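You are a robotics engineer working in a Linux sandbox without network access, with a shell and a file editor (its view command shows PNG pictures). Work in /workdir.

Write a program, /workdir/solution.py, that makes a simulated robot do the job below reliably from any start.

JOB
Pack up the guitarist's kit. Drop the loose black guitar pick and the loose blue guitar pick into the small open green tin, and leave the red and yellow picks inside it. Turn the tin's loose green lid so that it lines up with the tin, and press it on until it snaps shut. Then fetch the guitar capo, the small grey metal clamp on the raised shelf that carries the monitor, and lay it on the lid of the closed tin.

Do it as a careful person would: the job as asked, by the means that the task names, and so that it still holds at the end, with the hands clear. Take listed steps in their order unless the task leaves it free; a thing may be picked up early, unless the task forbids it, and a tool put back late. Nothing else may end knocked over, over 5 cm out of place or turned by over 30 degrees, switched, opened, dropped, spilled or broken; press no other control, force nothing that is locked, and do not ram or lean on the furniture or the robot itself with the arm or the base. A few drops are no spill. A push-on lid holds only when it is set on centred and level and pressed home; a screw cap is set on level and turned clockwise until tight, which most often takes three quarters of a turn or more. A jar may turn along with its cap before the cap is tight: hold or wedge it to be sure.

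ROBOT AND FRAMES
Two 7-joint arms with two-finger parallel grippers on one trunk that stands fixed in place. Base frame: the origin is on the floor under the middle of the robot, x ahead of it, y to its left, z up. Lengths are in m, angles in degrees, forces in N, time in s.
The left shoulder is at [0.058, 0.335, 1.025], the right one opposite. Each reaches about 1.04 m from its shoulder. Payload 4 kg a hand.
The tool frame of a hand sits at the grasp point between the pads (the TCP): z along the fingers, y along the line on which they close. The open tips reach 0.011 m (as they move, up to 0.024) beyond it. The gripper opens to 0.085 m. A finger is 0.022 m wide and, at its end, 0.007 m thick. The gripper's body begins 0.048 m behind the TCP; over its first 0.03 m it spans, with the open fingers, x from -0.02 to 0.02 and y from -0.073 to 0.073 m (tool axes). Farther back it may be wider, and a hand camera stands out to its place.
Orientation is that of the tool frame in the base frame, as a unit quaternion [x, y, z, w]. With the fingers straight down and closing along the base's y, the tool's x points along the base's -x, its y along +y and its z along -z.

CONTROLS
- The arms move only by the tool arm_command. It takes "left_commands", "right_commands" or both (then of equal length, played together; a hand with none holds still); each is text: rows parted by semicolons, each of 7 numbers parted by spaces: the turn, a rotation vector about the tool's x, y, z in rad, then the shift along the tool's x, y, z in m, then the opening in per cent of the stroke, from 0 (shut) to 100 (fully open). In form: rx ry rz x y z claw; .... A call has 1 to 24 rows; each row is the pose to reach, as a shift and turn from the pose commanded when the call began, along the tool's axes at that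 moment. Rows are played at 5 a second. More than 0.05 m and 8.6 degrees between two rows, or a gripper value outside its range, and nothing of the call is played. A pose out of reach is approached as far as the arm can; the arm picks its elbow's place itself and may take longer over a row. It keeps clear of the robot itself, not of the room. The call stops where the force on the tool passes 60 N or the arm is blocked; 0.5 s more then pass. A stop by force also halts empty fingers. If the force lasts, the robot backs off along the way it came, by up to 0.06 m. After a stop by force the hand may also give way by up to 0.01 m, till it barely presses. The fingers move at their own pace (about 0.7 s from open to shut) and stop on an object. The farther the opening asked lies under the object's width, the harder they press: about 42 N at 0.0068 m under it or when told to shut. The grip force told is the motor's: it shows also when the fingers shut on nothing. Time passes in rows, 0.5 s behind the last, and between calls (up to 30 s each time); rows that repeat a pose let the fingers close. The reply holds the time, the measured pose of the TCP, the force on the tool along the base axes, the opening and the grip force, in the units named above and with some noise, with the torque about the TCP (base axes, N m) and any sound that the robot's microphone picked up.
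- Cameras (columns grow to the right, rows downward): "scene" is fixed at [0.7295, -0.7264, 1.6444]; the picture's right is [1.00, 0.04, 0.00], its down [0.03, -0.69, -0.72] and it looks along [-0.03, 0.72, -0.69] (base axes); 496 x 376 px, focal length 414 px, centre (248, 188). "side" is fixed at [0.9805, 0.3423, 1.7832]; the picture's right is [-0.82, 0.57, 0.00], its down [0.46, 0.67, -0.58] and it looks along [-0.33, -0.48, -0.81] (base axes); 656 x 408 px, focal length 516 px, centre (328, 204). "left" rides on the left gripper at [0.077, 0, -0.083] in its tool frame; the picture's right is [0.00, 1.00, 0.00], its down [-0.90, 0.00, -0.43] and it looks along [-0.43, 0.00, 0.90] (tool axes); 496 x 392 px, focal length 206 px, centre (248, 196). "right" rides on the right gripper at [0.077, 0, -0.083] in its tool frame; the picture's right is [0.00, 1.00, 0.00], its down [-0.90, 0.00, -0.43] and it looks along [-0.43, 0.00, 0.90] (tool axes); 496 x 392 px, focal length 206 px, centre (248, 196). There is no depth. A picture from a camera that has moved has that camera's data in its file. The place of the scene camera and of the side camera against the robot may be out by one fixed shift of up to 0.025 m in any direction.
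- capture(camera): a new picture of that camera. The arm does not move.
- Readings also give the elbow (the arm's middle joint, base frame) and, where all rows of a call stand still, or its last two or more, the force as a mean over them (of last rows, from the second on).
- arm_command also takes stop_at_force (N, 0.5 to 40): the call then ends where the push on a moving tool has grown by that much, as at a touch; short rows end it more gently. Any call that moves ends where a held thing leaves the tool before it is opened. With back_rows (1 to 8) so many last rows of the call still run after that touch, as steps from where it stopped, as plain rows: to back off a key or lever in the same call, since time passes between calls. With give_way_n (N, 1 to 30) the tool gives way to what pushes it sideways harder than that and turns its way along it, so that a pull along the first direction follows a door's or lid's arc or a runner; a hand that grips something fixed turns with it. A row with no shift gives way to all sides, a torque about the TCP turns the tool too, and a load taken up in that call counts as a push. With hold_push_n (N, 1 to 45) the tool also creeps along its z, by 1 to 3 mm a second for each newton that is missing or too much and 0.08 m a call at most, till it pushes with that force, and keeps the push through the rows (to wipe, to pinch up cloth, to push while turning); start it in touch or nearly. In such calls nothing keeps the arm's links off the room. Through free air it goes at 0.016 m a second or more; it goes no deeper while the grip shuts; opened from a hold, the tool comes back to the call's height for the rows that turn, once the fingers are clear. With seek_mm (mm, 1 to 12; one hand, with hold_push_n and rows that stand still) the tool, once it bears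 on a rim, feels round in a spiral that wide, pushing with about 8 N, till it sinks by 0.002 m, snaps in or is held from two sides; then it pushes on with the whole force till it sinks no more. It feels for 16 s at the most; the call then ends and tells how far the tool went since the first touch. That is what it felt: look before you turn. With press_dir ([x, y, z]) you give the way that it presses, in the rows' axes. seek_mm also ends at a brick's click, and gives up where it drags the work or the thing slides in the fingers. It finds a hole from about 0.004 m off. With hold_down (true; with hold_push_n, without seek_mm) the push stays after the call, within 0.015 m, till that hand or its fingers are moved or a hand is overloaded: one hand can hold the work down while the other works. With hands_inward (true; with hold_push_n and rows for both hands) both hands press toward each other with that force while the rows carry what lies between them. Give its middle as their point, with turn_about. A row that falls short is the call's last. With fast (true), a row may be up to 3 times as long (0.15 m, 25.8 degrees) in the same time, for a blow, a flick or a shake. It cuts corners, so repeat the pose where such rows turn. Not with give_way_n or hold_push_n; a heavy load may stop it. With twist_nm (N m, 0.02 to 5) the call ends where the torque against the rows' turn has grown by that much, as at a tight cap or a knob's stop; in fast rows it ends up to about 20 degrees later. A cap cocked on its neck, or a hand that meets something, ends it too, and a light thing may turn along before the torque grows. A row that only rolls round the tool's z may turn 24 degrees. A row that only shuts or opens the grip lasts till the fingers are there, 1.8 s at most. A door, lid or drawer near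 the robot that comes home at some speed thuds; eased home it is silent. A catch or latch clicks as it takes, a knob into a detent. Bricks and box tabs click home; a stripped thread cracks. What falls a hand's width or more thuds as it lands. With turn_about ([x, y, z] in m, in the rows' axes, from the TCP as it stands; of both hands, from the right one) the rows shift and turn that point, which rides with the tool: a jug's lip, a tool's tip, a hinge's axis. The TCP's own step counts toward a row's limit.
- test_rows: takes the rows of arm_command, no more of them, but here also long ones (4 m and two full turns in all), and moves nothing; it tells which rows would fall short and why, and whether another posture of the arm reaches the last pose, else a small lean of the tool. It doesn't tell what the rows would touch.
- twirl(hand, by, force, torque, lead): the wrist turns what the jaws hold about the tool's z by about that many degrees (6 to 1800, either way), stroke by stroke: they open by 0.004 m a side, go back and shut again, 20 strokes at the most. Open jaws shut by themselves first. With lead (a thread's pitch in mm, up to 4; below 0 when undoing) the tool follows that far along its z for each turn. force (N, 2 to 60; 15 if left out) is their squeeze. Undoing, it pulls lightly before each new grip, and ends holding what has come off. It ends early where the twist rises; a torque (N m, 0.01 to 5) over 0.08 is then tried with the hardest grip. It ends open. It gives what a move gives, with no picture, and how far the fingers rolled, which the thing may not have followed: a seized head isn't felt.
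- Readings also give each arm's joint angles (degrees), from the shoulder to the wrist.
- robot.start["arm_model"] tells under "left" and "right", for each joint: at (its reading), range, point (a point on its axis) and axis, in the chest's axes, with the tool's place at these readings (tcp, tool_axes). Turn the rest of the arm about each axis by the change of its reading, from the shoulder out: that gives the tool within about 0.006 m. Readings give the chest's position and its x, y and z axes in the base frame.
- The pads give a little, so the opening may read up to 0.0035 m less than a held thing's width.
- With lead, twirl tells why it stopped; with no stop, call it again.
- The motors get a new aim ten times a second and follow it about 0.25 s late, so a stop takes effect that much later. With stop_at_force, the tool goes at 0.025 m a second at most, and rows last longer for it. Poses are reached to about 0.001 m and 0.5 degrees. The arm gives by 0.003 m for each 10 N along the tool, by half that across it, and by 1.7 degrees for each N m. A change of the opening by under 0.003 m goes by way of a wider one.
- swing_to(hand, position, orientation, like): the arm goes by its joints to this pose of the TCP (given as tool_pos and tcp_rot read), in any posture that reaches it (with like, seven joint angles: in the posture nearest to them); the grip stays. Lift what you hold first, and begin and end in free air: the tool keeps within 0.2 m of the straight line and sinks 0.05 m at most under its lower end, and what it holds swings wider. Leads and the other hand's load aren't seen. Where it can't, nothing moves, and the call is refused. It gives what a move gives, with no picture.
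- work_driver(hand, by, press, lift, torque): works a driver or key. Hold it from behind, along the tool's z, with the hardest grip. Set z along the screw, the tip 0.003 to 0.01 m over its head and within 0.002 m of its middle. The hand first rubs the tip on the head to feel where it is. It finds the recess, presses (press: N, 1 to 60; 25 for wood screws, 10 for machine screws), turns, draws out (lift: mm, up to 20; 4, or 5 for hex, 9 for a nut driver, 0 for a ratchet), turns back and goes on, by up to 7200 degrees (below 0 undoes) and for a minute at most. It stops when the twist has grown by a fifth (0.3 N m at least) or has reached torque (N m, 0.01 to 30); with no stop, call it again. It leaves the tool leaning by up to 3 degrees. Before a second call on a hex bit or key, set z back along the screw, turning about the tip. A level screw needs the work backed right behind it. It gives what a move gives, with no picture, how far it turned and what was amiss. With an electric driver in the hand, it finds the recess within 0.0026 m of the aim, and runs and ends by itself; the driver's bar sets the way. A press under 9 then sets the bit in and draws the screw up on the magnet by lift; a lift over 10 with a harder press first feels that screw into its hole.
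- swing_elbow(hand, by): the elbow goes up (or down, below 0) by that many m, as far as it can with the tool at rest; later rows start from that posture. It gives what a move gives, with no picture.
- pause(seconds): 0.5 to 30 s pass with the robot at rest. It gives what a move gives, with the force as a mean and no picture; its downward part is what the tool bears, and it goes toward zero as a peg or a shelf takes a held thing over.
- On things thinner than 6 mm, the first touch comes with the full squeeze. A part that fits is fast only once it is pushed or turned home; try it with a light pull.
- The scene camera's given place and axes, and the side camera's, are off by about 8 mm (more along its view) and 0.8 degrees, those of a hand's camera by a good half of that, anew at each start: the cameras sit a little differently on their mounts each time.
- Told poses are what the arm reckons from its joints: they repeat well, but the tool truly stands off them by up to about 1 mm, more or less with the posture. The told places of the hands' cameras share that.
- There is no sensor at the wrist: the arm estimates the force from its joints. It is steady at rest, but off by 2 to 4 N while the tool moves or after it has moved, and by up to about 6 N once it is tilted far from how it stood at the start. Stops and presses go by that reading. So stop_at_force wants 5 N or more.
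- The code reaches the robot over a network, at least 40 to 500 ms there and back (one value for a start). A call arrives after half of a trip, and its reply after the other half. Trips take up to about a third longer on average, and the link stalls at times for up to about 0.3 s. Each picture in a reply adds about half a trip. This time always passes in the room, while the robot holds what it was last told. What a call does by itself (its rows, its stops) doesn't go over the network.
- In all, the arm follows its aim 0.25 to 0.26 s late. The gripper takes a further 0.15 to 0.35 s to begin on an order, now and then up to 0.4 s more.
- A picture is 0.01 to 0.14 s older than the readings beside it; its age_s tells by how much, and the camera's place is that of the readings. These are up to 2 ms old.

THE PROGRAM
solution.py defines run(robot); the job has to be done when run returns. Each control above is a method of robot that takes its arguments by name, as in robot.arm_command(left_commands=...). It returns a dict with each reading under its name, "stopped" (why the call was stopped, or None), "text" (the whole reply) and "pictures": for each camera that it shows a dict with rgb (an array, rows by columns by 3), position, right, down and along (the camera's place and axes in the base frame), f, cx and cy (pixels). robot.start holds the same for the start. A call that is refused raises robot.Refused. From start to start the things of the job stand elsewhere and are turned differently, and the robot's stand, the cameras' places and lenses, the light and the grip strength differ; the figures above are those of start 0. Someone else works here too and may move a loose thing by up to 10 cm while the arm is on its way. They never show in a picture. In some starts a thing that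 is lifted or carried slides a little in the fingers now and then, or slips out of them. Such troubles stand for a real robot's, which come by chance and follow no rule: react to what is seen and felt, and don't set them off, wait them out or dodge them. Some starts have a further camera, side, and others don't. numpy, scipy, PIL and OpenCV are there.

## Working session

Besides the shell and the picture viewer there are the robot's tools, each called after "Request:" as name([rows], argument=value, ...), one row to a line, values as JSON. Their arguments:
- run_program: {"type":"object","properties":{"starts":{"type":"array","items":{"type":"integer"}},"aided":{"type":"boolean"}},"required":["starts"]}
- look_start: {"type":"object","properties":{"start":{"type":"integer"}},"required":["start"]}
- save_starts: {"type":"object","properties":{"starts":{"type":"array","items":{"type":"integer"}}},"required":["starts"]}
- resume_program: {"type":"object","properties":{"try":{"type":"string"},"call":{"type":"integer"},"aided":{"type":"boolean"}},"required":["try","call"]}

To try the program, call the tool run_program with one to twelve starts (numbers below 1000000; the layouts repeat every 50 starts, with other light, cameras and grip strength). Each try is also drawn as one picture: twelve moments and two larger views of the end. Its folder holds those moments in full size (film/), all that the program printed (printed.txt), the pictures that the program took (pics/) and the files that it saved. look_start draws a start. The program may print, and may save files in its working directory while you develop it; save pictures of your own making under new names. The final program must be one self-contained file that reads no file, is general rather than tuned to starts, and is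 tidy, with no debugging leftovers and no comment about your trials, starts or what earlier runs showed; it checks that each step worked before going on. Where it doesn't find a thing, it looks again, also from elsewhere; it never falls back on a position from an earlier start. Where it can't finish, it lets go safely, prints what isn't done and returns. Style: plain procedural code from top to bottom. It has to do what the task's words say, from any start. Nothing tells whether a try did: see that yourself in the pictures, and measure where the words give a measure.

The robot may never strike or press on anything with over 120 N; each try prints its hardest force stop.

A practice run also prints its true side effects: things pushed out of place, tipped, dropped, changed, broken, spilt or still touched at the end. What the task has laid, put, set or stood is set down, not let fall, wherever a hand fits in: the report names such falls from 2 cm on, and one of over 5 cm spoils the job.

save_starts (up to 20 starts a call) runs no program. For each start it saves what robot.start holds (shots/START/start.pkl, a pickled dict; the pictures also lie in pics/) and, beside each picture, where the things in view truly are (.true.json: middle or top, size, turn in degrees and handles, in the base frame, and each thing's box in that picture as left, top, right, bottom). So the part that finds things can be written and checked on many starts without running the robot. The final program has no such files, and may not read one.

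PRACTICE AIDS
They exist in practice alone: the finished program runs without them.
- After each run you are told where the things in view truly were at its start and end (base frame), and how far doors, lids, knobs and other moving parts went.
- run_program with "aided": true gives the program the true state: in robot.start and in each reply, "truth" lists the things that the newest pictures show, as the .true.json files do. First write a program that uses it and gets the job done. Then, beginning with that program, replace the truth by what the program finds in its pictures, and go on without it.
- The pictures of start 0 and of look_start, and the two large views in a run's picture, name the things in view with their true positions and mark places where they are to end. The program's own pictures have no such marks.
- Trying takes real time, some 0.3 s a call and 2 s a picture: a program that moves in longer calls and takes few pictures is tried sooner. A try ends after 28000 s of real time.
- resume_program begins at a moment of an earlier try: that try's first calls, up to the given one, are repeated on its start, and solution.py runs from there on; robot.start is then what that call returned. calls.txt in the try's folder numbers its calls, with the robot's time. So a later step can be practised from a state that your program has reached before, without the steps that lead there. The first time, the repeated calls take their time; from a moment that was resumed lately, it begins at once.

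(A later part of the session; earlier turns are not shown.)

Request:
run_program(starts=[118,120,121,122,123,124,132,133,134,135,136,137], aided=false)

```text
start 118: the program ran to its end; ended at 313 s after 162 calls; force stops 0; side effects: none; picture: runs/072_start118/film.png
truly, at the start (base frame, m): guitar pick middle [0.526, 0.045, 0.821], turned -107.0 degrees; pick tin middle [0.734, 0.073, 0.83], turned 38.0 degrees; guitar pick middle [0.686, 0.304, 0.821], turned -17.0 degrees; guitar capo middle [0.988, -0.308, 0.987], turned -93.0 degrees; tin lid middle [0.63, 0.2, 0.824], turned -90.0 degrees
truly, at the end (base frame, m): guitar pick middle [0.742, 0.073, 0.826], turned -148.0 degrees; pick tin middle [0.743, 0.075, 0.83], turned 39.0 degrees; guitar pick middle [0.742, 0.075, 0.827], turned -19.0 degrees; guitar capo middle [0.754, 0.076, 0.853], turned -157.0 degrees; tin lid middle [0.743, 0.075, 0.839], turned -141.0 degrees; gel wrist rest middle [0.596, -0.61, 0.828]; pop filter middle [0.378, -0.865, 1.02], turned to -0.0 degrees (shut 0.0, open -60.0); second shift key middle [0.728, -0.364, 0.827], slid to -0.0 (shut 0.0, open 0.002); second alt key middle [0.71, -0.309, 0.827], slid to -0.0 (shut 0.0, open 0.002); instant print middle [0.825, 0.472, 0.981], turned -86.0 degrees
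truly, parts that move: down arrow key slides from 0 (shut) to 2 (open) mm: -0 at the start, -0 to -0 on the way, -0 at the end; keypad zero key slides from 0 (shut) to 2 (open) mm: -0 at the start, -0 to -0 on the way, -0 at the end; back arrow key slides from 0 (shut) to 2 (open) mm: -0 at the start, -0 to -0 on the way, -0 at the end; keypad dot key slides from 0 (shut) to 2 (open) mm: -0 at the start, -0 to -0 on the way, -0 at the end; second ctrl key slides from 0 (shut) to 2 (open) mm: -0 at the start, -0 to -0 on the way, -0 at the end; second fn key slides from 0 (shut) to 2 (open) mm: -0 at the start, -0 to -0 on the way, -0 at the end; pop filter turns from 0 (shut) to -60 (open) degrees: -0 at the start, -0 to -0 on the way, -0 at the end; keypad enter key slides from 0 (shut) to 2 (open) mm: -0 at the start, -0 to -0 on the way, -0 at the end
Done.

start 120: the program ran to its end; ended at 194 s after 97 calls; force stops 0; side effects: none; picture: runs/072_start120/film.png
truly, at the start (base frame, m): guitar pick middle [0.693, -0.114, 0.821], turned -68.0 degrees; pick tin middle [0.749, 0.109, 0.83], turned 19.0 degrees; guitar pick middle [0.701, 0.288, 0.821], turned 111.0 degrees; guitar capo middle [0.988, -0.358, 0.987], turned -93.0 degrees; tin lid middle [0.63, 0.15, 0.824], turned -90.0 degrees
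truly, at the end (base frame, m): guitar pick middle [0.759, 0.109, 0.826], turned -17.0 degrees; pick tin middle [0.76, 0.109, 0.83], turned 20.0 degrees; guitar pick middle [0.76, 0.108, 0.827], turned 162.0 degrees; guitar capo middle [0.763, 0.111, 0.852], turned -69.0 degrees; tin lid middle [0.76, 0.109, 0.838], turned -160.0 degrees; gel wrist rest middle [0.596, -0.66, 0.828]; second fn key middle [0.71, -0.403, 0.827], slid to -0.0 (shut 0.0, open 0.002); keypad zero key middle [0.71, -0.522, 0.827], slid to -0.0 (shut 0.0, open 0.002); menu key middle [0.71, -0.382, 0.827], slid to -0.0 (shut 0.0, open 0.002); second alt key middle [0.71, -0.359, 0.827], slid to -0.0 (shut 0.0, open 0.002); second shift key middle [0.728, -0.414, 0.827], slid to -0.0 (shut 0.0, open 0.002); keypad enter key middle [0.719, -0.567, 0.827], slid to -0.0 (shut 0.0, open 0.002); slash key middle [0.728, -0.38, 0.827], slid to -0.0 (shut 0.0, open 0.002); dot key middle [0.728, -0.361, 0.827], slid to -0.0 (shut 0.0, open 0.002); instant print middle [0.825, 0.422, 0.981], turned -86.0 degrees; comma key middle [0.728, -0.343, 0.827], slid to -0.0 (shut 0.0, open 0.002)
truly, parts that move: back arrow key slides from 0 (shut) to 2 (open) mm: -0 at the start, -0 to -0 on the way, -0 at the end; second ctrl key slides from 0 (shut) to 2 (open) mm: -0 at the start, -0 to -0 on the way, -0 at the end; down arrow key slides from 0 (shut) to 2 (open) mm: -0 at the start, -0 to -0 on the way, -0 at the end; second fn key slides from 0 (shut) to 2 (open) mm: -0 at the start, -0 to -0 on the way, -0 at the end; menu key slides from 0 (shut) to 2 (open) mm: -0 at the start, -0 to -0 on the way, -0 at the end; keypad zero key slides from 0 (shut) to 2 (open) mm: -0 at the start, -0 to -0 on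 the way, -0 at the end; second alt key slides from 0 (shut) to 2 (open) mm: -0 at the start, -0 to -0 on the way, -0 at the end; second shift key slides from 0 (shut) to 2 (open) mm: -0 at the start, -0 to -0 on the way, -0 at the end
Done.

start 121: the program ran to its end; ended at 326 s after 187 calls; force stops 0; side effects: none; picture: runs/072_start121/film.png
truly, at the start (base frame, m): guitar pick middle [0.813, -0.043, 0.821], turned -146.0 degrees; pick tin middle [0.734, 0.078, 0.83], turned -112.0 degrees; guitar pick middle [0.888, 0.33, 0.821], turned 3.0 degrees; guitar capo middle [0.988, -0.308, 0.987], turned -93.0 degrees; tin lid middle [0.63, 0.2, 0.824], turned -90.0 degrees
truly, at the end (base frame, m): guitar pick middle [0.742, 0.065, 0.826], turned 73.0 degrees; pick tin middle [0.734, 0.078, 0.83], turned -112.0 degrees; guitar pick middle [0.888, 0.33, 0.821], turned 3.0 degrees; guitar capo middle [0.988, -0.308, 0.987], turned -93.0 degrees; tin lid middle [0.63, 0.2, 0.824], turned -90.0 degrees; gel wrist rest middle [0.596, -0.61, 0.828]; pop filter middle [0.378, -0.865, 1.02], turned to -0.0 degrees (shut 0.0, open -60.0); keypad zero key middle [0.71, -0.472, 0.827], slid to -0.0 (shut 0.0, open 0.002); second ctrl key middle [0.71, -0.376, 0.827], slid to -0.0 (shut 0.0, open 0.002); keypad enter key middle [0.719, -0.517, 0.827], slid to -0.0 (shut 0.0, open 0.002); second fn key middle [0.71, -0.353, 0.827], slid to -0.0 (shut 0.0, open 0.002); menu key middle [0.71, -0.332, 0.827], slid to -0.0 (shut 0.0, open 0.002); second shift key middle [0.728, -0.364, 0.827], slid to -0.0 (shut 0.0, open 0.002); second alt key middle [0.71, -0.309, 0.827], slid to -0.0 (shut 0.0, open 0.002); instant print middle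 [0.825, 0.472, 0.981], turned -86.0 degrees; slash key middle [0.728, -0.33, 0.827], slid to -0.0 (shut 0.0, open 0.002)
truly, parts that move: keypad zero key slides from 0 (shut) to 2 (open) mm: -0 at the start, -0 to -0 on the way, -0 at the end; second ctrl key slides from 0 (shut) to 2 (open) mm: -0 at the start, -0 to -0 on the way, -0 at the end; pop filter turns from 0 (shut) to -60 (open) degrees: -0 at the start, -0 to -0 on the way, -0 at the end; second fn key slides from 0 (shut) to 2 (open) mm: -0 at the start, -0 to -0 on the way, -0 at the end; keypad enter key slides from 0 (shut) to 2 (open) mm: -0 at the start, -0 to -0 on the way, -0 at the end; menu key slides from 0 (shut) to 2 (open) mm: -0 at the start, -0 to -0 on the way, -0 at the end; second shift key slides from 0 (shut) to 2 (open) mm: -0 at the start, -0 to -0 on the way, -0 at the end; second alt key slides from 0 (shut) to 2 (open) mm: -0 at the start, -0 to -0 on the way, -0 at the end
Not done: blue pick into the tin, lid pressed on, capo on the lid

start 122: the program ran to its end; ended at 191 s after 89 calls; force stops 0; side effects: none; picture: runs/072_start122/film.png
truly, at the start (base frame, m): guitar pick middle [0.532, 0.124, 0.821], turned 70.0 degrees; pick tin middle [0.671, -0.014, 0.83], turned -31.0 degrees; guitar pick middle [0.592, 0.11, 0.821], turned -160.0 degrees; guitar capo middle [0.988, -0.308, 0.987], turned -93.0 degrees; tin lid middle [0.63, 0.2, 0.824], turned -90.0 degrees
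truly, at the end (base frame, m): guitar pick middle [0.682, -0.016, 0.825], turned 26.0 degrees; pick tin middle [0.681, -0.016, 0.83], turned -33.0 degrees; guitar pick middle [0.682, -0.016, 0.826], turned -154.0 degrees; guitar capo middle [0.685, -0.014, 0.853], turned -69.0 degrees; tin lid middle [0.682, -0.016, 0.839], turned -33.0 degrees; gel wrist rest middle [0.596, -0.61, 0.828]; keypad zero key middle [0.71, -0.472, 0.827], slid to -0.0 (shut 0.0, open 0.002); forward arrow key middle [0.71, -0.44, 0.827], slid to -0.0 (shut 0.0, open 0.002); pop filter middle [0.378, -0.865, 1.02], turned to -0.0 degrees (shut 0.0, open -60.0); down arrow key middle [0.71, -0.421, 0.827], slid to -0.0 (shut 0.0, open 0.002); back arrow key middle [0.71, -0.403, 0.827], slid to -0.0 (shut 0.0, open 0.002); second ctrl key middle [0.71, -0.376, 0.827], slid to -0.0 (shut 0.0, open 0.002); keypad enter key middle [0.719, -0.517, 0.827], slid to -0.0 (shut 0.0, open 0.002); second fn key middle [0.71, -0.353, 0.827], slid to -0.0 (shut 0.0, open 0.002); up arrow key middle [0.728, -0.421, 0.827], slid to -0.0 (shut 0.0, open 0.002); menu key middle [0.71, -0.332, 0.827], slid to -0.0 (shut 0.0, open 0.002)
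truly, parts that move: forward arrow key slides from 0 (shut) to 2 (open) mm: -0 at the start, -0 to -0 on the way, -0 at the end; keypad zero key slides from 0 (shut) to 2 (open) mm: -0 at the start, -0 to -0 on the way, -0 at the end; down arrow key slides from 0 (shut) to 2 (open) mm: -0 at the start, -0 to -0 on the way, -0 at the end; back arrow key slides from 0 (shut) to 2 (open) mm: -0 at the start, -0 to -0 on the way, -0 at the end; second ctrl key slides from 0 (shut) to 2 (open) mm: -0 at the start, -0 to -0 on the way, -0 at the end; second fn key slides from 0 (shut) to 2 (open) mm: -0 at the start, -0 to -0 on the way, -0 at the end; pop filter turns from 0 (shut) to -60 (open) degrees: -0 at the start, -0 to -0 on the way, -0 at the end; keypad enter key slides from 0 (shut) to 2 (open) mm: -0 at the start, -0 to -0 on the way, -0 at the end
Done.

start 123: the program ran to its end; ended at 252 s after 136 calls; force stops 0; side effects: none; picture: runs/072_start123/film.png
truly, at the start (base frame, m): guitar pick middle [0.679, -0.071, 0.821], turned -94.0 degrees; pick tin middle [0.782, 0.187, 0.83], turned 34.0 degrees; guitar pick middle [0.761, -0.056, 0.821], turned -88.0 degrees; guitar capo middle [0.988, -0.308, 0.987], turned -93.0 degrees; tin lid middle [0.63, 0.2, 0.824], turned -90.0 degrees; alt key middle [0.71, -0.177, 0.827], slid to -0.0 (shut 0.0, open 0.002); fn key middle [0.71, -0.154, 0.827], slid to -0.0 (shut 0.0, open 0.002); space key middle [0.71, -0.243, 0.827], slid to -0.0 (shut 0.0, open 0.002); ctrl key middle [0.71, -0.128, 0.827], slid to -0.0 (shut 0.0, open 0.002)
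truly, at the end (base frame, m): guitar pick middle [0.791, 0.187, 0.826], turned -11.0 degrees; pick tin middle [0.791, 0.187, 0.83], turned 35.0 degrees; guitar pick middle [0.791, 0.187, 0.827], turned -12.0 degrees; guitar capo middle [0.793, 0.19, 0.852], turned -50.0 degrees; tin lid middle [0.791, 0.187, 0.838], turned -145.0 degrees; gel wrist rest middle [0.596, -0.61, 0.828]; keypad zero key middle [0.71, -0.472, 0.827], slid to -0.0 (shut 0.0, open 0.002); pop filter middle [0.378, -0.865, 1.02], turned to -0.0 degrees (shut 0.0, open -60.0); second shift key middle [0.728, -0.364, 0.827], slid to -0.0 (shut 0.0, open 0.002); second alt key middle [0.71, -0.309, 0.827], slid to -0.0 (shut 0.0, open 0.002); instant print middle [0.825, 0.472, 0.981], turned -86.0 degrees; enter key middle [0.746, -0.369, 0.827], slid to -0.0 (shut 0.0, open 0.002)
truly, parts that move: alt key slides from 0 (shut) to 2 (open) mm: -0 at the start, -0 to -0 on the way, -0 at the end; fn key slides from 0 (shut) to 2 (open) mm: -0 at the start, -0 to -0 on the way, -0 at the end; space key slides from 0 (shut) to 2 (open) mm: -0 at the start, -0 to -0 on the way, -0 at the end; ctrl key slides from 0 (shut) to 2 (open) mm: -0 at the start, -0 to -0 on the way, -0 at the end; keypad zero key slides from 0 (shut) to 2 (open) mm: -0 at the start, -0 to -0 on the way, -0 at the end; keypad dot key slides from 0 (shut) to 2 (open) mm: -0 at the start, -0 to -0 on the way, -0 at the end; second ctrl key slides from 0 (shut) to 2 (open) mm: -0 at the start, -0 to -0 on the way, -0 at the end; second fn key slides from 0 (shut) to 2 (open) mm: -0 at the start, -0 to -0 on the way, -0 at the end
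Done.

start 124: the program ran to its end; ended at 268 s after 159 calls; force stops 0; side effects: none; picture: runs/072_start124/film.png
truly, at the start (base frame, m): guitar pick middle [0.836, -0.016, 0.821], turned -77.0 degrees; pick tin middle [0.697, -0.025, 0.83], turned 172.0 degrees; guitar pick middle [0.788, 0.178, 0.821], turned -103.0 degrees; guitar capo middle [0.988, -0.358, 0.987], turned -93.0 degrees; tin lid middle [0.63, 0.15, 0.824], turned -90.0 degrees
truly, at the end (base frame, m): guitar pick middle [0.7, -0.027, 0.825], turned -42.0 degrees; pick tin middle [0.703, -0.021, 0.83], turned 173.0 degrees; guitar pick middle [0.693, -0.021, 0.826], turned -90.0 degrees; guitar capo middle [0.703, -0.017, 0.853], turned -79.0 degrees; tin lid middle [0.703, -0.02, 0.839], turned -7.0 degrees; gel wrist rest middle [0.596, -0.66, 0.828]; back arrow key middle [0.71, -0.453, 0.827], slid to -0.0 (shut 0.0, open 0.002); down arrow key middle [0.71, -0.471, 0.827], slid to -0.0 (shut 0.0, open 0.002); forward arrow key middle [0.71, -0.49, 0.827], slid to -0.0 (shut 0.0, open 0.002); second ctrl key middle [0.71, -0.426, 0.827], slid to -0.0 (shut 0.0, open 0.002); second fn key middle [0.71, -0.403, 0.827], slid to -0.0 (shut 0.0, open 0.002); keypad zero key middle [0.71, -0.522, 0.827], slid to -0.0 (shut 0.0, open 0.002); menu key middle [0.71, -0.382, 0.827], slid to -0.0 (shut 0.0, open 0.002); keypad dot key middle [0.71, -0.549, 0.827], slid to -0.0 (shut 0.0, open 0.002); second alt key middle [0.71, -0.359, 0.827], slid to -0.0 (shut 0.0, open 0.002); second shift key middle [0.728, -0.414, 0.827], slid to -0.0 (shut 0.0, open 0.002)
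truly, parts that move: back arrow key slides from 0 (shut) to 2 (open) mm: -0 at the start, -0 to -0 on the way, -0 at the end; second ctrl key slides from 0 (shut) to 2 (open) mm: -0 at the start, -0 to -0 on the way, -0 at the end; down arrow key slides from 0 (shut) to 2 (open) mm: -0 at the start, -0 to -0 on the way, -0 at the end; forward arrow key slides from 0 (shut) to 2 (open) mm: -0 at the start, -0 to -0 on the way, -0 at the end; second fn key slides from 0 (shut) to 2 (open) mm: -0 at the start, -0 to -0 on the way, -0 at the end; menu key slides from 0 (shut) to 2 (open) mm: -0 at the start, -0 to -0 on the way, -0 at the end; keypad zero key slides from 0 (shut) to 2 (open) mm: -0 at the start, -0 to -0 on the way, -0 at the end; second alt key slides from 0 (shut) to 2 (open) mm: -0 at the start, -0 to -0 on the way, -0 at the end
Done.

start 132: the program ran to its end; ended at 187 s after 100 calls; force stops 0; side effects: none; picture: runs/072_start132/film.png
truly, at the start (base frame, m): guitar pick middle [0.792, 0.025, 0.821], turned -164.0 degrees; pick tin middle [0.784, 0.123, 0.83], turned 22.0 degrees; guitar pick middle [0.551, 0.373, 0.821], turned -163.0 degrees; guitar capo middle [0.988, -0.258, 0.987], turned -93.0 degrees; tin lid middle [0.63, 0.25, 0.824], turned -90.0 degrees
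truly, at the end (base frame, m): guitar pick middle [0.793, 0.124, 0.826], turned -146.0 degrees; pick tin middle [0.794, 0.123, 0.83], turned 23.0 degrees; guitar pick middle [0.793, 0.124, 0.827], turned 163.0 degrees; guitar capo middle [0.797, 0.126, 0.852], turned -59.0 degrees; tin lid middle [0.794, 0.123, 0.838], turned -157.0 degrees; gel wrist rest middle [0.596, -0.56, 0.828]; pop filter middle [0.378, -0.815, 1.02], turned to -0.0 degrees (shut 0.0, open -60.0); keypad zero key middle [0.71, -0.422, 0.827], slid to -0.0 (shut 0.0, open 0.002); keypad enter key middle [0.719, -0.467, 0.827], slid to -0.0 (shut 0.0, open 0.002); second ctrl key middle [0.71, -0.326, 0.827], slid to -0.0 (shut 0.0, open 0.002); instant print middle [0.825, 0.522, 0.981], turned -86.0 degrees; second fn key middle [0.71, -0.303, 0.827], slid to -0.0 (shut 0.0, open 0.002)
truly, parts that move: pop filter turns from 0 (shut) to -60 (open) degrees: -0 at the start, -0 to -0 on the way, -0 at the end; keypad zero key slides from 0 (shut) to 2 (open) mm: -0 at the start, -0 to -0 on the way, -0 at the end; forward arrow key slides from 0 (shut) to 2 (open) mm: -0 at the start, -0 to -0 on the way, -0 at the end; down arrow key slides from 0 (shut) to 2 (open) mm: -0 at the start, -0 to -0 on the way, -0 at the end; keypad enter key slides from 0 (shut) to 2 (open) mm: -0 at the start, -0 to -0 on the way, -0 at the end; back arrow key slides from 0 (shut) to 2 (open) mm: -0 at the start, -0 to -0 on the way, -0 at the end; keypad one key slides from 0 (shut) to 2 (open) mm: -0 at the start, -0 to -0 on the way, -0 at the end; second ctrl key slides from 0 (shut) to 2 (open) mm: -0 at the start, -0 to -0 on the way, -0 at the end
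Done.

start 133: the program ran to its end; ended at 184 s after 101 calls; force stops 0; side effects: none; picture: runs/072_start133/film.png
truly, at the start (base frame, m): guitar pick middle [0.716, 0.09, 0.821], turned -95.0 degrees; pick tin middle [0.61, -0.03, 0.83], turned -113.0 degrees; guitar pick middle [0.814, -0.036, 0.821], turned 73.0 degrees; guitar capo middle [0.988, -0.308, 0.987], turned -93.0 degrees; tin lid middle [0.63, 0.2, 0.824], turned -90.0 degrees; guitar pick middle [0.594, -0.025, 0.825], turned -23.0 degrees; guitar pick middle [0.627, -0.039, 0.825], turned -23.0 degrees; alt key middle [0.71, -0.177, 0.827], slid to -0.0 (shut 0.0, open 0.002); fn key middle [0.71, -0.154, 0.827], slid to -0.0 (shut 0.0, open 0.002); ctrl key middle [0.71, -0.128, 0.827], slid to -0.0 (shut 0.0, open 0.002); space key middle [0.71, -0.243, 0.827], slid to -0.0 (shut 0.0, open 0.002); letter x key middle [0.728, -0.183, 0.827], slid to -0.0 (shut 0.0, open 0.002); letter z key middle [0.728, -0.165, 0.827], slid to -0.0 (shut 0.0, open 0.002); letter c key middle [0.728, -0.202, 0.827], slid to -0.0 (shut 0.0, open 0.002); letter v key middle [0.728, -0.22, 0.827], slid to -0.0 (shut 0.0, open 0.002)
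truly, at the end (base frame, m): guitar pick middle [0.612, -0.033, 0.826], turned -152.0 degrees; pick tin middle [0.611, -0.035, 0.83], turned -114.0 degrees; guitar pick middle [0.613, -0.033, 0.827], turned 33.0 degrees; guitar capo middle [0.611, -0.031, 0.852], turned -49.0 degrees; tin lid middle [0.611, -0.035, 0.838], turned -114.0 degrees; gel wrist rest middle [0.596, -0.61, 0.828]; keypad zero key middle [0.71, -0.472, 0.827], slid to -0.0 (shut 0.0, open 0.002); pop filter middle [0.378, -0.865, 1.02], turned to -0.0 degrees (shut 0.0, open -60.0); second ctrl key middle [0.71, -0.376, 0.827], slid to -0.0 (shut 0.0, open 0.002); keypad enter key middle [0.719, -0.517, 0.827], slid to -0.0 (shut 0.0, open 0.002); menu key middle [0.71, -0.332, 0.827], slid to -0.0 (shut 0.0, open 0.002); second shift key middle [0.728, -0.364, 0.827], slid to -0.0 (shut 0.0, open 0.002); second alt key middle [0.71, -0.309, 0.827], slid to -0.0 (shut 0.0, open 0.002); instant print middle [0.825, 0.472, 0.981], turned -86.0 degrees; slash key middle [0.728, -0.33, 0.827], slid to -0.0 (shut 0.0, open 0.002)
truly, parts that move: alt key slides from 0 (shut) to 2 (open) mm: -0 at the start, -0 to -0 on the way, -0 at the end; fn key slides from 0 (shut) to 2 (open) mm: -0 at the start, -0 to -0 on the way, -0 at the end; ctrl key slides from 0 (shut) to 2 (open) mm: -0 at the start, -0 to -0 on the way, -0 at the end; space key slides from 0 (shut) to 2 (open) mm: -0 at the start, -0 to -0 on the way, -0 at the end; letter x key slides from 0 (shut) to 2 (open) mm: -0 at the start, -0 to -0 on the way, -0 at the end; letter z key slides from 0 (shut) to 2 (open) mm: -0 at the start, -0 to -0 on the way, -0 at the end; letter c key slides from 0 (shut) to 2 (open) mm: -0 at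 the start, -0 to -0 on the way, -0 at the end; letter v key slides from 0 (shut) to 2 (open) mm: -0 at the start, -0 to -0 on the way, -0 at the end
Done.

start 134: the program ran to its end; ended at 226 s after 108 calls; force stops 0; side effects: none; picture: runs/072_start134/film.png
truly, at the start (base frame, m): guitar pick middle [0.771, 0.065, 0.821], turned -106.0 degrees; pick tin middle [0.768, 0.001, 0.83], turned -170.0 degrees; guitar pick middle [0.813, 0.296, 0.821], turned 80.0 degrees; guitar capo middle [0.988, -0.308, 0.987], turned -93.0 degrees; tin lid middle [0.63, 0.2, 0.824], turned -90.0 degrees
truly, at the end (base frame, m): guitar pick middle [0.773, -0.01, 0.826], turned -156.0 degrees; pick tin middle [0.773, -0.008, 0.83], turned -173.0 degrees; guitar pick middle [0.775, -0.014, 0.827], turned 38.0 degrees; guitar capo middle [0.777, -0.008, 0.853], turned -80.0 degrees; tin lid middle [0.774, -0.009, 0.839], turned -173.0 degrees; gel wrist rest middle [0.596, -0.61, 0.828]; pop filter middle [0.378, -0.865, 1.02], turned to -0.0 degrees (shut 0.0, open -60.0); second ctrl key middle [0.71, -0.376, 0.827], slid to -0.0 (shut 0.0, open 0.002); second fn key middle [0.71, -0.353, 0.827], slid to -0.0 (shut 0.0, open 0.002); menu key middle [0.71, -0.332, 0.827], slid to -0.0 (shut 0.0, open 0.002); second shift key middle [0.728, -0.364, 0.827], slid to -0.0 (shut 0.0, open 0.002); second alt key middle [0.71, -0.309, 0.827], slid to -0.0 (shut 0.0, open 0.002); instant print middle [0.825, 0.472, 0.981], turned -86.0 degrees; slash key middle [0.728, -0.33, 0.827], slid to -0.0 (shut 0.0, open 0.002)
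truly, parts that move: back arrow key slides from 0 (shut) to 2 (open) mm: -0 at the start, -0 to -0 on the way, -0 at the end; second ctrl key slides from 0 (shut) to 2 (open) mm: -0 at the start, -0 to -0 on the way, -0 at the end; pop filter turns from 0 (shut) to -60 (open) degrees: -0 at the start, -0 to -0 on the way, -0 at the end; second fn key slides from 0 (shut) to 2 (open) mm: -0 at the start, -0 to -0 on the way, -0 at the end; keypad enter key slides from 0 (shut) to 2 (open) mm: -0 at the start, -0 to -0 on the way, -0 at the end; menu key slides from 0 (shut) to 2 (open) mm: -0 at the start, -0 to -0 on the way, -0 at the end; second shift key slides from 0 (shut) to 2 (open) mm: -0 at the start, -0 to -0 on the way, -0 at the end; second alt key slides from 0 (shut) to 2 (open) mm: -0 at the start, -0 to -0 on the way, -0 at the end
Done.

start 135: the program ran to its end; ended at 288 s after 160 calls; force stops 0; side effects: none; picture: runs/072_start135/film.png
truly, at the start (base frame, m): guitar pick middle [0.695, 0.057, 0.821], turned 4.0 degrees; pick tin middle [0.539, -0.049, 0.83], turned -67.0 degrees; guitar pick middle [0.845, 0.132, 0.821], turned 106.0 degrees; guitar capo middle [0.988, -0.308, 0.987], turned -93.0 degrees; tin lid middle [0.63, 0.2, 0.824], turned -90.0 degrees; guitar pick middle [0.524, -0.057, 0.825], turned 23.0 degrees
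truly, at the end (base frame, m): guitar pick middle [0.544, -0.052, 0.826], turned -39.0 degrees; pick tin middle [0.544, -0.051, 0.83], turned -68.0 degrees; guitar pick middle [0.545, -0.051, 0.827], turned -39.0 degrees; guitar capo middle [0.539, -0.053, 0.853], turned -31.0 degrees; tin lid middle [0.544, -0.052, 0.839], turned -68.0 degrees; gel wrist rest middle [0.596, -0.61, 0.828]; keypad zero key middle [0.71, -0.472, 0.827], slid to -0.0 (shut 0.0, open 0.002); pop filter middle [0.378, -0.865, 1.02], turned to -0.0 degrees (shut 0.0, open -60.0); second ctrl key middle [0.71, -0.376, 0.827], slid to -0.0 (shut 0.0, open 0.002); keypad enter key middle [0.719, -0.517, 0.827], slid to -0.0 (shut 0.0, open 0.002); second fn key middle [0.71, -0.353, 0.827], slid to -0.0 (shut 0.0, open 0.002); menu key middle [0.71, -0.332, 0.827], slid to -0.0 (shut 0.0, open 0.002); second shift key middle [0.728, -0.364, 0.827], slid to -0.0 (shut 0.0, open 0.002); second alt key middle [0.71, -0.309, 0.827], slid to -0.0 (shut 0.0, open 0.002); instant print middle [0.825, 0.472, 0.981], turned -86.0 degrees; slash key middle [0.728, -0.33, 0.827], slid to -0.0 (shut 0.0, open 0.002)
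truly, parts that move: keypad zero key slides from 0 (shut) to 2 (open) mm: -0 at the start, -0 to -0 on the way, -0 at the end; second ctrl key slides from 0 (shut) to 2 (open) mm: -0 at the start, -0 to -0 on the way, -0 at the end; pop filter turns from 0 (shut) to -60 (open) degrees: -0 at the start, -0 to -0 on the way, -0 at the end; second fn key slides from 0 (shut) to 2 (open) mm: -0 at the start, -0 to -0 on the way, -0 at the end; keypad enter key slides from 0 (shut) to 2 (open) mm: -0 at the start, -0 to -0 on the way, -0 at the end; keypad one key slides from 0 (shut) to 2 (open) mm: -0 at the start, -0 to -0 on the way, -0 at the end; menu key slides from 0 (shut) to 2 (open) mm: -0 at the start, -0 to -0 on the way, -0 at the end; second shift key slides from 0 (shut) to 2 (open) mm: -0 at the start, -0 to -0 on the way, -0 at the end
Done.

start 136: the program ran to its end; ended at 213 s after 115 calls; force stops 0; side effects: none; picture: runs/072_start136/film.png
truly, at the start (base frame, m): guitar pick middle [0.617, 0.154, 0.821], turned -124.0 degrees; pick tin middle [0.771, 0.192, 0.83], turned 101.0 degrees; guitar pick middle [0.646, 0.321, 0.821], turned -31.0 degrees; guitar capo middle [0.988, -0.258, 0.987], turned -93.0 degrees; tin lid middle [0.63, 0.25, 0.824], turned -90.0 degrees
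truly, at the end (base frame, m): guitar pick middle [0.778, 0.191, 0.825], turned -143.0 degrees; pick tin middle [0.778, 0.189, 0.83], turned 101.0 degrees; guitar pick middle [0.779, 0.19, 0.826], turned -10.0 degrees; guitar capo middle [0.779, 0.195, 0.853], turned -39.0 degrees; tin lid middle [0.778, 0.189, 0.839], turned -79.0 degrees; gel wrist rest middle [0.596, -0.56, 0.828]; pop filter middle [0.378, -0.815, 1.02], turned to -0.0 degrees (shut 0.0, open -60.0); keypad zero key middle [0.71, -0.422, 0.827], slid to -0.0 (shut 0.0, open 0.002); keypad enter key middle [0.719, -0.467, 0.827], slid to -0.0 (shut 0.0, open 0.002); second ctrl key middle [0.71, -0.326, 0.827], slid to -0.0 (shut 0.0, open 0.002); instant print middle [0.825, 0.522, 0.981], turned -86.0 degrees
truly, parts that move: pop filter turns from 0 (shut) to -60 (open) degrees: -0 at the start, -0 to -0 on the way, -0 at the end; keypad zero key slides from 0 (shut) to 2 (open) mm: -0 at the start, -0 to -0 on the way, -0 at the end; forward arrow key slides from 0 (shut) to 2 (open) mm: -0 at the start, -0 to -0 on the way, -0 at the end; down arrow key slides from 0 (shut) to 2 (open) mm: -0 at the start, -0 to -0 on the way, -0 at the end; keypad enter key slides from 0 (shut) to 2 (open) mm: -0 at the start, -0 to -0 on the way, -0 at the end; back arrow key slides from 0 (shut) to 2 (open) mm: -0 at the start, -0 to -0 on the way, -0 at the end; second ctrl key slides from 0 (shut) to 2 (open) mm: -0 at the start, -0 to -0 on the way, -0 at the end; up arrow key slides from 0 (shut) to 2 (open) mm: -0 at the start, -0 to -0 on the way, -0 at the end
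Done.

start 137: the program ran to its end; ended at 194 s after 111 calls; force stops 0; side effects: none; picture: runs/072_start137/film.png
truly, at the start (base frame, m): guitar pick middle [0.617, -0.018, 0.821], turned -63.0 degrees; pick tin middle [0.673, 0.106, 0.83], turned -13.0 degrees; guitar pick middle [0.649, -0.048, 0.821], turned 160.0 degrees; guitar capo middle [0.988, -0.308, 0.987], turned -93.0 degrees; tin lid middle [0.63, 0.2, 0.824], turned -90.0 degrees; guitar pick middle [0.679, 0.124, 0.825], turned 77.0 degrees; guitar pick middle [0.671, 0.089, 0.825], turned 77.0 degrees
truly, at the end (base frame, m): guitar pick middle [0.678, 0.1, 0.826], turned -21.0 degrees; pick tin middle [0.678, 0.101, 0.83], turned -13.0 degrees; guitar pick middle [0.677, 0.101, 0.827], turned 159.0 degrees; guitar capo middle [0.68, 0.103, 0.852], turned -69.0 degrees; tin lid middle [0.678, 0.101, 0.838], turned 167.0 degrees; gel wrist rest middle [0.596, -0.61, 0.828]; keypad zero key middle [0.71, -0.472, 0.827], slid to -0.0 (shut 0.0, open 0.002); pop filter middle [0.378, -0.865, 1.02], turned to -0.0 degrees (shut 0.0, open -60.0); second ctrl key middle [0.71, -0.376, 0.827], slid to -0.0 (shut 0.0, open 0.002); keypad enter key middle [0.719, -0.517, 0.827], slid to -0.0 (shut 0.0, open 0.002); second fn key middle [0.71, -0.353, 0.827], slid to -0.0 (shut 0.0, open 0.002); menu key middle [0.71, -0.332, 0.827], slid to -0.0 (shut 0.0, open 0.002); second shift key middle [0.728, -0.364, 0.827], slid to -0.0 (shut 0.0, open 0.002); second alt key middle [0.71, -0.309, 0.827], slid to -0.0 (shut 0.0, open 0.002); instant print middle [0.825, 0.472, 0.981], turned -86.0 degrees; slash key middle [0.728, -0.33, 0.827], slid to -0.0 (shut 0.0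, open 0.002)
truly, parts that move: keypad zero key slides from 0 (shut) to 2 (open) mm: -0 at the start, -0 to -0 on the way, -0 at the end; down arrow key slides from 0 (shut) to 2 (open) mm: -0 at the start, -0 to -0 on the way, -0 at the end; back arrow key slides from 0 (shut) to 2 (open) mm: -0 at the start, -0 to -0 on the way, -0 at the end; second ctrl key slides from 0 (shut) to 2 (open) mm: -0 at the start, -0 to -0 on the way, -0 at the end; pop filter turns from 0 (shut) to -60 (open) degrees: -0 at the start, -0 to -0 on the way, -0 at the end; second fn key slides from 0 (shut) to 2 (open) mm: -0 at the start, -0 to -0 on the way, -0 at the end; keypad enter key slides from 0 (shut) to 2 (open) mm: -0 at the start, -0 to -0 on the way, -0 at the end; up arrow key slides from 0 (shut) to 2 (open) mm: -0 at the start, -0 to -0 on the way, -0 at the end
Done.
```

```bash
cd /workdir && ./sm.py '072*'; cat runs/072_start121/trace.txt | grep -v '^  [lr] t=' | head -120
```

```text
072_start118 t=309 looks 35 pbla+ c+ pblu+ c- pblu+ c- pblu+ c+ L snap+ S:capo C laid- S:capo C C C laid+ | Done.
072_start120 t=190 looks 20 pbla+ c+ pblu+ c+ L snap+ S:capo C laid+ | Done.
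072_start121 t=326 looks 38 pbla+ c- | Not done: blue pick into the tin, lid pressed on, capo on the lid
072_start122 t=191 looks 20 pbla+ c+ pblu+ c+ L snap+ S:capo C laid+ | Done.
072_start123 t=252 looks 26 pbla- pbla- pbla+ c- pbla+ c+ pblu+ c+ L snap+ S:capo C C laid+ | Done.
072_start124 t=268 looks 28 pbla- pbla- pbla+ c+ pblu- pblu- pblu- pblu- pblu- pblu- pblu+ c+ L snap+ S:capo C laid+ | Done.
072_start132 t=187 looks 21 pbla+ c+ pblu+ c+ L snap+ S:capo C laid+ | Done.
072_start133 t=181 looks 21 pbla+ c+ pblu+ c+ L snap+ S:capo C laid+ | Done.
072_start134 t=223 looks 22 pbla- pbla- pbla+ c+ pblu+ c+ L snap+ S:capo C laid+ | Done.
072_start135 t=288 looks 33 pbla- pbla+ c+ pblu- pblu+ c- S:blue pblu+ c+ L snap+ S:capo C C laid- S:capo C laid+ | Done.
072_start136 t=209 looks 23 pbla- pbla+ c+ pblu+ c- pblu+ c+ L snap+ S:capo C laid+ | Done.
072_start137 t=190 looks 22 pbla- pbla- pbla+ c+ pblu+ c+ L snap+ S:capo C laid+ | Done.
LOOK 0 left survey
LOOK 1 left survey
LOOK 2 left survey
MOUNT left [ 0.0022 -0.0013  0.0051  0.55  ] [0.     0.0185 0.0253]
LOOK 3 right survey
LOOK 4 right survey
LOOK 5 right survey
MOUNT right [ 0.001   0.0028 -0.0051  0.25  ] [0.     0.022  0.0554]
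   saw tin [  0.7354   0.0779   0.84   -21.875 ] 
   saw lid [ 0.6322  0.1986  0.828  -0.4688] 
   saw black [  0.8131  -0.0431   0.8212 125.    ] 
   saw blue [  0.8924   0.3288   0.8212 -89.    ] 
KEYBOARD [(array([ 0.757 , -0.3255,  0.829 ,  0.    ]), (np.float64(0.11699999999999577), 0.44))]
LOOK 6 right pinch
   saw lid [  0.7237   0.0881   0.828  -21.7188] 
   saw black [  0.8142  -0.042    0.8212 124.625 ] 
PINCH black ('right', 0, -90, 23) True
CARRIED black False
LOOK 7 right stow_pick
   saw tin [  0.7356   0.0781   0.84   -21.7188] 
INTIN [(1.89, 'black')]
LOOK 8 left pinch
   saw blue [  0.8898   0.3288   0.8212 -86.625 ] 
LOOK 9 left pinch
   saw blue [  0.8895   0.3287   0.8212 -87.375 ] 
LOOK 10 left pinch
   saw blue [  0.8897   0.3287   0.8212 -87.25  ] 
LOOK 11 left pinch
   saw blue [  0.8897   0.3288   0.8212 -87.125 ] 
LOOK 12 left pinch
   saw blue [  0.8898   0.3286   0.8212 -87.5   ] 
LOOK 13 left pinch
   saw blue [  0.8897   0.3286   0.8212 -87.375 ] 
LOOK 14 left pinch
   saw blue [  0.8897   0.3289   0.8212 -87.25  ] 
LOOK 15 left pinch
   saw blue [  0.89     0.3289   0.8212 -87.5   ] 
LOOK 16 left pinch
   saw blue [  0.8896   0.3288   0.8212 -87.125 ] 
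LOOK 17 left pinch
   saw blue [  0.8897   0.3286   0.8212 -87.375 ] 
LOOK 18 left pinch
   saw blue [  0.8897   0.3288   0.8212 -87.625 ] 
LOOK 19 left pinch
   saw blue [  0.8897   0.3288   0.8212 -88.    ] 
LOOK 20 left pinch
   saw blue [  0.8894   0.3287   0.8212 -88.    ] 
LOOK 21 left pinch
   saw blue [  0.8896   0.3289   0.8212 -87.875 ] 
LOOK 22 left pinch
   saw blue [  0.8897   0.3288   0.8212 -87.875 ] 
LOOK 23 left pinch
   saw blue [  0.8895   0.3288   0.8212 -87.375 ] 
LOOK 24 left pinch
   saw blue [  0.8899   0.3288   0.8212 -87.25  ] 
LOOK 25 left pinch
   saw blue [  0.8897   0.3287   0.8212 -87.5   ] 
LOOK 26 left pinch
   saw blue [  0.8896   0.3287   0.8212 -87.5   ] 
LOOK 27 left pinch
   saw blue [  0.8897   0.3287   0.8212 -87.5   ] 
LOOK 28 left pinch
   saw blue [  0.8897   0.3289   0.8212 -86.875 ] 
LOOK 29 left pinch
   saw blue [  0.8898   0.3287   0.8212 -87.125 ] 
LOOK 30 left pinch
   saw blue [  0.8897   0.3288   0.8212 -87.5   ] 
LOOK 31 left pinch
   saw blue [  0.8897   0.3287   0.8212 -87.375 ] 
LOOK 32 left pinch
   saw blue [  0.8899   0.3288   0.8212 -87.375 ] 
LOOK 33 left pinch
   saw blue [  0.8896   0.3288   0.8212 -86.75  ] 
LOOK 34 left pinch
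   saw blue [  0.8898   0.3288   0.8212 -87.    ] 
LOOK 35 left pinch
   saw blue [  0.8896   0.3289   0.8212 -86.875 ] 
LOOK 36 left pinch
   saw blue [  0.89     0.3288   0.8212 -87.    ] 
LOOK 37 left pinch
   saw blue [  0.89     0.3288   0.8212 -87.125 ] 
```

View /workdir/runs/072_start121/film.png

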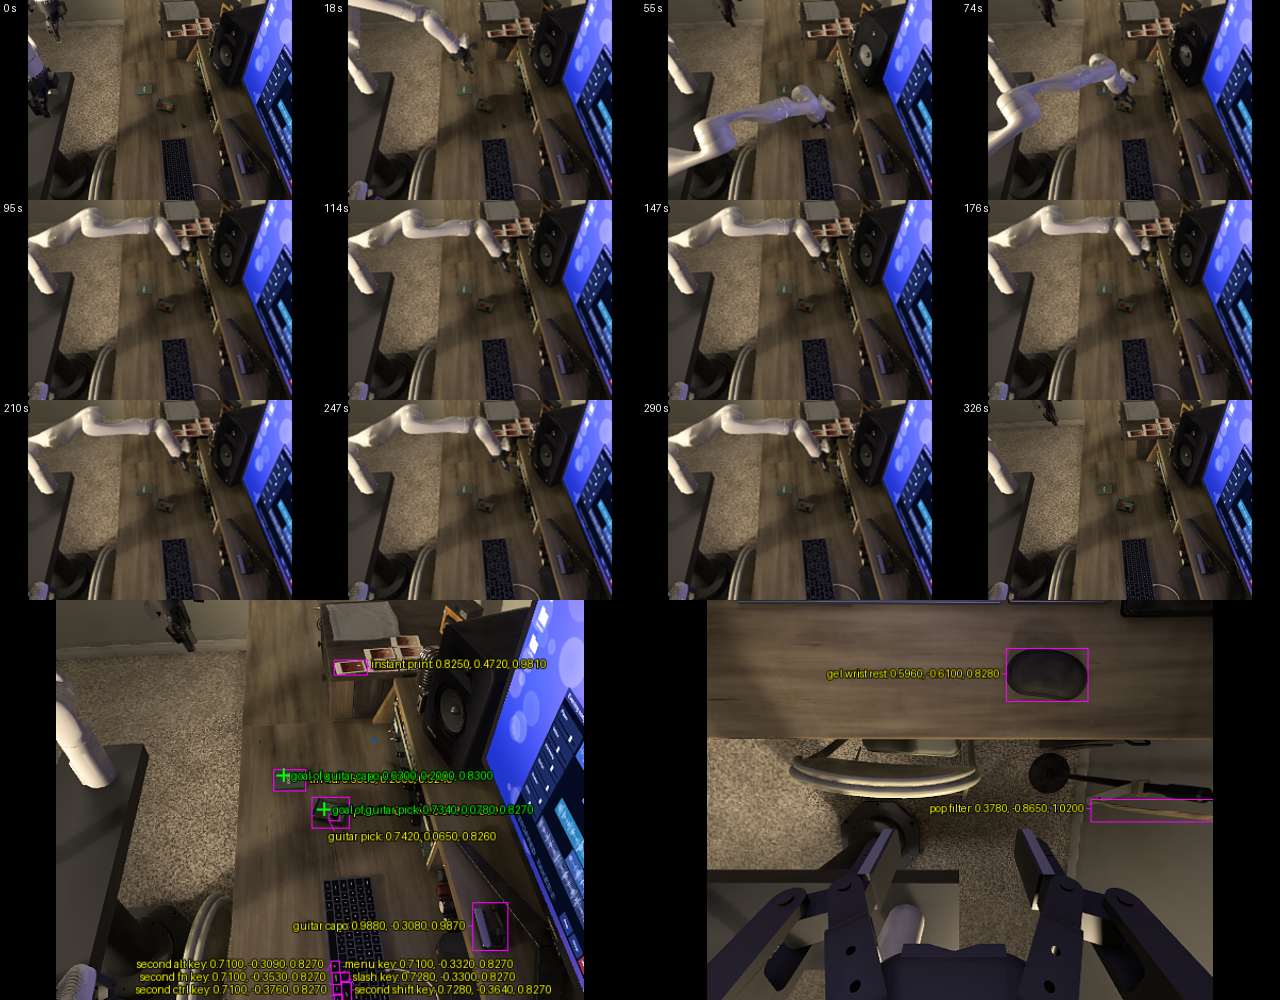

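```bash
cd /workdir && awk '/LOOK 7 /,/LOOK 16 /' runs/072_start121/trace.txt | cut -c1-230; python3 t19.py 072_start121 6 8 9 12 2>&1 | tail -3; cat t19.py | head -20
```

```text
LOOK 7 right stow_pick
   saw tin [  0.7356   0.0781   0.84   -21.7188] 
INTIN [(1.89, 'black')]
  r t=74 [0.7448 0.0704 0.9   ] 32 23 err [ 1.  -2.   0.2] F [0.8, -3.5, -0.4] g 0.0699 0.1    J [22, 62, -26, 39, 26, 60, -8]
  r t=78 [ 0.4  -0.46  1.1 ] 0 15 err [ 2.3 -3.1  1.3] F [2.5, -0.7, -2.1] g 0.0699 0.0    J [-42, -2, -14, 100, -8, 69, 30]
  l t=82 [0.89   0.3287 0.89  ] 1 29 err [-0.3  0.7 -1.7] F [1.8, 0.6, -1.2] g 0.0503 0.1    J [9, 64, 32, 40, -33, 53, 11]
  l t=84 [0.89   0.3287 0.8756] 1 29 err [-1.1  1.4 -0.9] F [2.9, 2.2, -0.8] g 0.0503 0.1    J [10, 64, 31, 42, -34, 51, 12]
LOOK 8 left pinch
   saw blue [  0.8898   0.3288   0.8212 -86.625 ] 
  l t=86 [0.8885 0.3273 0.8606] 3 29 err [-1.3  1.  -1.4] F [3.3, 2.7, 0.2] g 0.0326 0.0   {'stop_at_force': 8} J [11, 65, 32, 43, -34, 49, 10]
  l t=88 [0.8885 0.3273 0.8366] 3 29 err [-1.4  0.9 12.5] F [2.9, 2.4, 0.5] g 0.0326 0.2 TOUCH  {'stop_at_force': 5} J [11, 65, 31, 44, -34, 48, 10]
  l t=90 [0.8871 0.3282 0.8491] 3 29 err [0.  0.2 0. ] F [2.4, 1.9, -0.5] g 0.0326 0.0    J [10, 65, 31, 44, -34, 48, 10]
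  l t=92 [0.8874 0.3286 0.8756] 3 29 err [ 0.5  0.5 -1.1] F [2.1, 1.6, 0.0] g 0.0503 0.1    J [10, 64, 31, 42, -33, 51, 9]
LOOK 9 left pinch
   saw blue [  0.8895   0.3287   0.8212 -87.375 ] 
  l t=95 [0.8866 0.3282 0.8606] 3 29 err [-0.   0.3 -0. ] F [2.3, 0.9, -0.2] g 0.0326 0.0   {'stop_at_force': 8} J [10, 64, 30, 44, -33, 49, 10]
  l t=97 [0.8866 0.3282 0.8366] 3 29 err [-0.   0.2 12.4] F [1.7, 2.1, 2.5] g 0.0326 0.1 TOUCH  {'stop_at_force': 5} J [10, 65, 30, 44, -33, 48, 11]
  l t=99 [0.8866 0.3284 0.849 ] 3 29 err [0.2 0.2 0. ] F [1.8, 2.2, 2.1] g 0.0326 0.0    J [10, 65, 30, 44, -33, 48, 11]
  l t=101 [0.8871 0.3286 0.8756] 3 29 err [ 0.3 -0.1 -0.7] F [2.4, 1.9, -0.9] g 0.0503 0.1    J [10, 63, 30, 43, -33, 49, 11]
LOOK 10 left pinch
   saw blue [  0.8897   0.3287   0.8212 -87.25  ] 
  l t=103 [0.886  0.3287 0.8606] 3 29 err [ 0.4 -0.  -0.8] F [1.9, 2.0, 0.0] g 0.0326 0.0   {'stop_at_force': 8} J [10, 64, 29, 45, -33, 47, 12]
  l t=106 [0.886  0.3287 0.8366] 3 29 err [ 0.4 -0.2 12.7] F [1.9, 2.0, 2.1] g 0.0326 0.1 TOUCH  {'stop_at_force': 5} J [10, 64, 29, 45, -33, 46, 12]
  l t=107 [0.8864 0.3285 0.8493] 2 29 err [0.  0.1 0. ] F [2.2, 1.9, 1.2] g 0.0326 0.1    J [10, 64, 29, 45, -33, 46, 12]
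  l t=109 [0.8873 0.3286 0.8756] 3 29 err [-0.4  0.2 -0.4] F [1.6, 2.3, -0.1] g 0.0503 0.0    J [10, 64, 30, 42, -32, 50, 9]
LOOK 11 left pinch
   saw blue [  0.8897   0.3288   0.8212 -87.125 ] 
  l t=112 [0.8887 0.3286 0.8606] 3 29 err [-0.2  0.1  1. ] F [1.6, 1.5, -1.3] g 0.0326 0.3   {'stop_at_force': 8} J [10, 65, 30, 43, -32, 49, 10]
  l t=114 [0.8887 0.3286 0.8366] 3 29 err [ 0.1 -0.3 12.6] F [3.4, 1.7, 0.9] g 0.0326 0.4 TOUCH  {'stop_at_force': 5} J [10, 65, 29, 43, -32, 48, 10]
  l t=116 [0.8888 0.3283 0.8492] 3 29 err [ 0.   0.7 -0.1] F [3.1, 1.2, 0.9] g 0.0326 0.0    J [10, 65, 29, 43, -32, 48, 10]
  l t=117 [0.8874 0.3287 0.8756] 3 29 err [ 0.2  0.8 -0.2] F [2.5, 1.5, -1.3] g 0.0503 0.1    J [9, 64, 29, 42, -31, 50, 9]
LOOK 12 left pinch
   saw blue [  0.8898   0.3286   0.8212 -87.5   ] 
  l t=120 [0.8852 0.3276 0.8606] 3 29 err [-0.3  0.8 -0.9] F [2.3, 1.9, 0.0] g 0.0326 0.0   {'stop_at_force': 8} J [10, 64, 29, 44, -32, 48, 10]
  l t=122 [0.8852 0.3276 0.8366] 3 29 err [-0.2  0.8 12.5] F [1.4, 0.9, 2.1] g 0.0326 0.1 TOUCH  {'stop_at_force': 5} J [10, 65, 28, 45, -32, 47, 10]
  l t=124 [0.885  0.3284 0.8491] 3 29 err [0.2 0.2 0. ] F [1.5, 1.0, 1.4] g 0.0326 0.0    J [10, 65, 28, 45, -32, 47, 10]
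  l t=126 [0.8874 0.3285 0.8756] 3 29 err [ 0.2 -0.  -0.2] F [1.8, 2.1, 0.6] g 0.0503 0.1    J [10, 63, 29, 43, -31, 49, 10]
LOOK 13 left pinch
   saw blue [  0.8897   0.3286   0.8212 -87.375 ] 
  l t=128 [0.8872 0.3285 0.8606] 3 29 err [-0.3 -0.3 -0.7] F [3.0, 1.5, 1.8] g 0.0326 0.0   {'stop_at_force': 8} J [10, 64, 28, 44, -31, 47, 10]
  l t=131 [0.8872 0.3285 0.8366] 3 29 err [ 0.   0.1 12.4] F [1.5, 2.3, 0.5] g 0.0326 0.3 TOUCH  {'stop_at_force': 5} J [10, 64, 28, 45, -31, 46, 11]
  l t=132 [0.8872 0.3286 0.849 ] 2 29 err [0.2 0.1 0. ] F [1.6, 2.1, -0.3] g 0.0326 0.1    J [10, 64, 28, 45, -31, 46, 11]
  l t=134 [0.8873 0.3285 0.8756] 3 29 err [-0.  -0.4 -1. ] F [0.7, 2.1, 0.1] g 0.0503 0.1    J [9, 64, 29, 42, -30, 50, 9]
LOOK 14 left pinch
   saw blue [  0.8897   0.3289   0.8212 -87.25  ] 
  l t=137 [0.8873 0.3292 0.8606] 3 29 err [-0.2  0.4 -1.4] F [3.1, 2.0, -0.2] g 0.0326 0.0   {'stop_at_force': 8} J [9, 64, 28, 43, -30, 48, 9]
  l t=140 [0.8873 0.3292 0.8366] 3 29 err [-0.4  0.  12.5] F [1.9, 1.7, 1.9] g 0.0326 0.1 TOUCH  {'stop_at_force': 5} J [9, 65, 28, 44, -30, 47, 9]
  l t=141 [0.8869 0.3292 0.8491] 3 29 err [0.  0.5 0.1] F [2.0, 1.6, 0.4] g 0.0326 0.5    J [9, 65, 27, 44, -30, 47, 10]
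  l t=142 [0.8873 0.3288 0.8756] 3 29 err [-0.6  0.   0.7] F [1.2, 3.1, 0.8] g 0.0503 0.0    J [9, 63, 28, 43, -30, 50, 9]
LOOK 15 left pinch
   saw blue [  0.89     0.3289   0.8212 -87.5   ] 
  l t=145 [0.8872 0.3288 0.8606] 3 29 err [ 0.2  0.8 -0.2] F [1.8, 2.1, 1.8] g 0.0326 0.1   {'stop_at_force': 8} J [9, 64, 27, 44, -30, 48, 10]
  l t=147 [0.8872 0.3288 0.8366] 3 29 err [-0.5  0.3 12.6] F [2.0, 1.3, 2.5] g 0.0326 0.0 TOUCH  {'stop_at_force': 5} J [9, 64, 26, 44, -30, 46, 10]
  l t=148 [0.8867 0.3291 0.8492] 2 29 err [0.1 0.2 0. ] F [2.4, 1.4, 0.6] g 0.0326 0.0    J [9, 64, 27, 44, -30, 46, 10]
  l t=150 [0.8876 0.3288 0.8756] 3 29 err [0.3 0.3 0.2] F [2.8, 2.0, -0.2] g 0.0503 0.1    J [9, 63, 27, 42, -29, 50, 9]
LOOK 16 left pinch
exec(open('/workdir/dbg.py').read())
import sys
L=load(sys.argv[1])
ims=[L[int(i)]['pic']['rgb'] for i in sys.argv[2:]]
while len(ims)%3: ims.append(ims[0]*0)
im=np.vstack([np.hstack(ims[i:i+3]) for i in range(0,len(ims),3)])
im=(255*(im/255.)**0.7).astype(np.uint8)
Image.fromarray(im).save('v/a.png')
```

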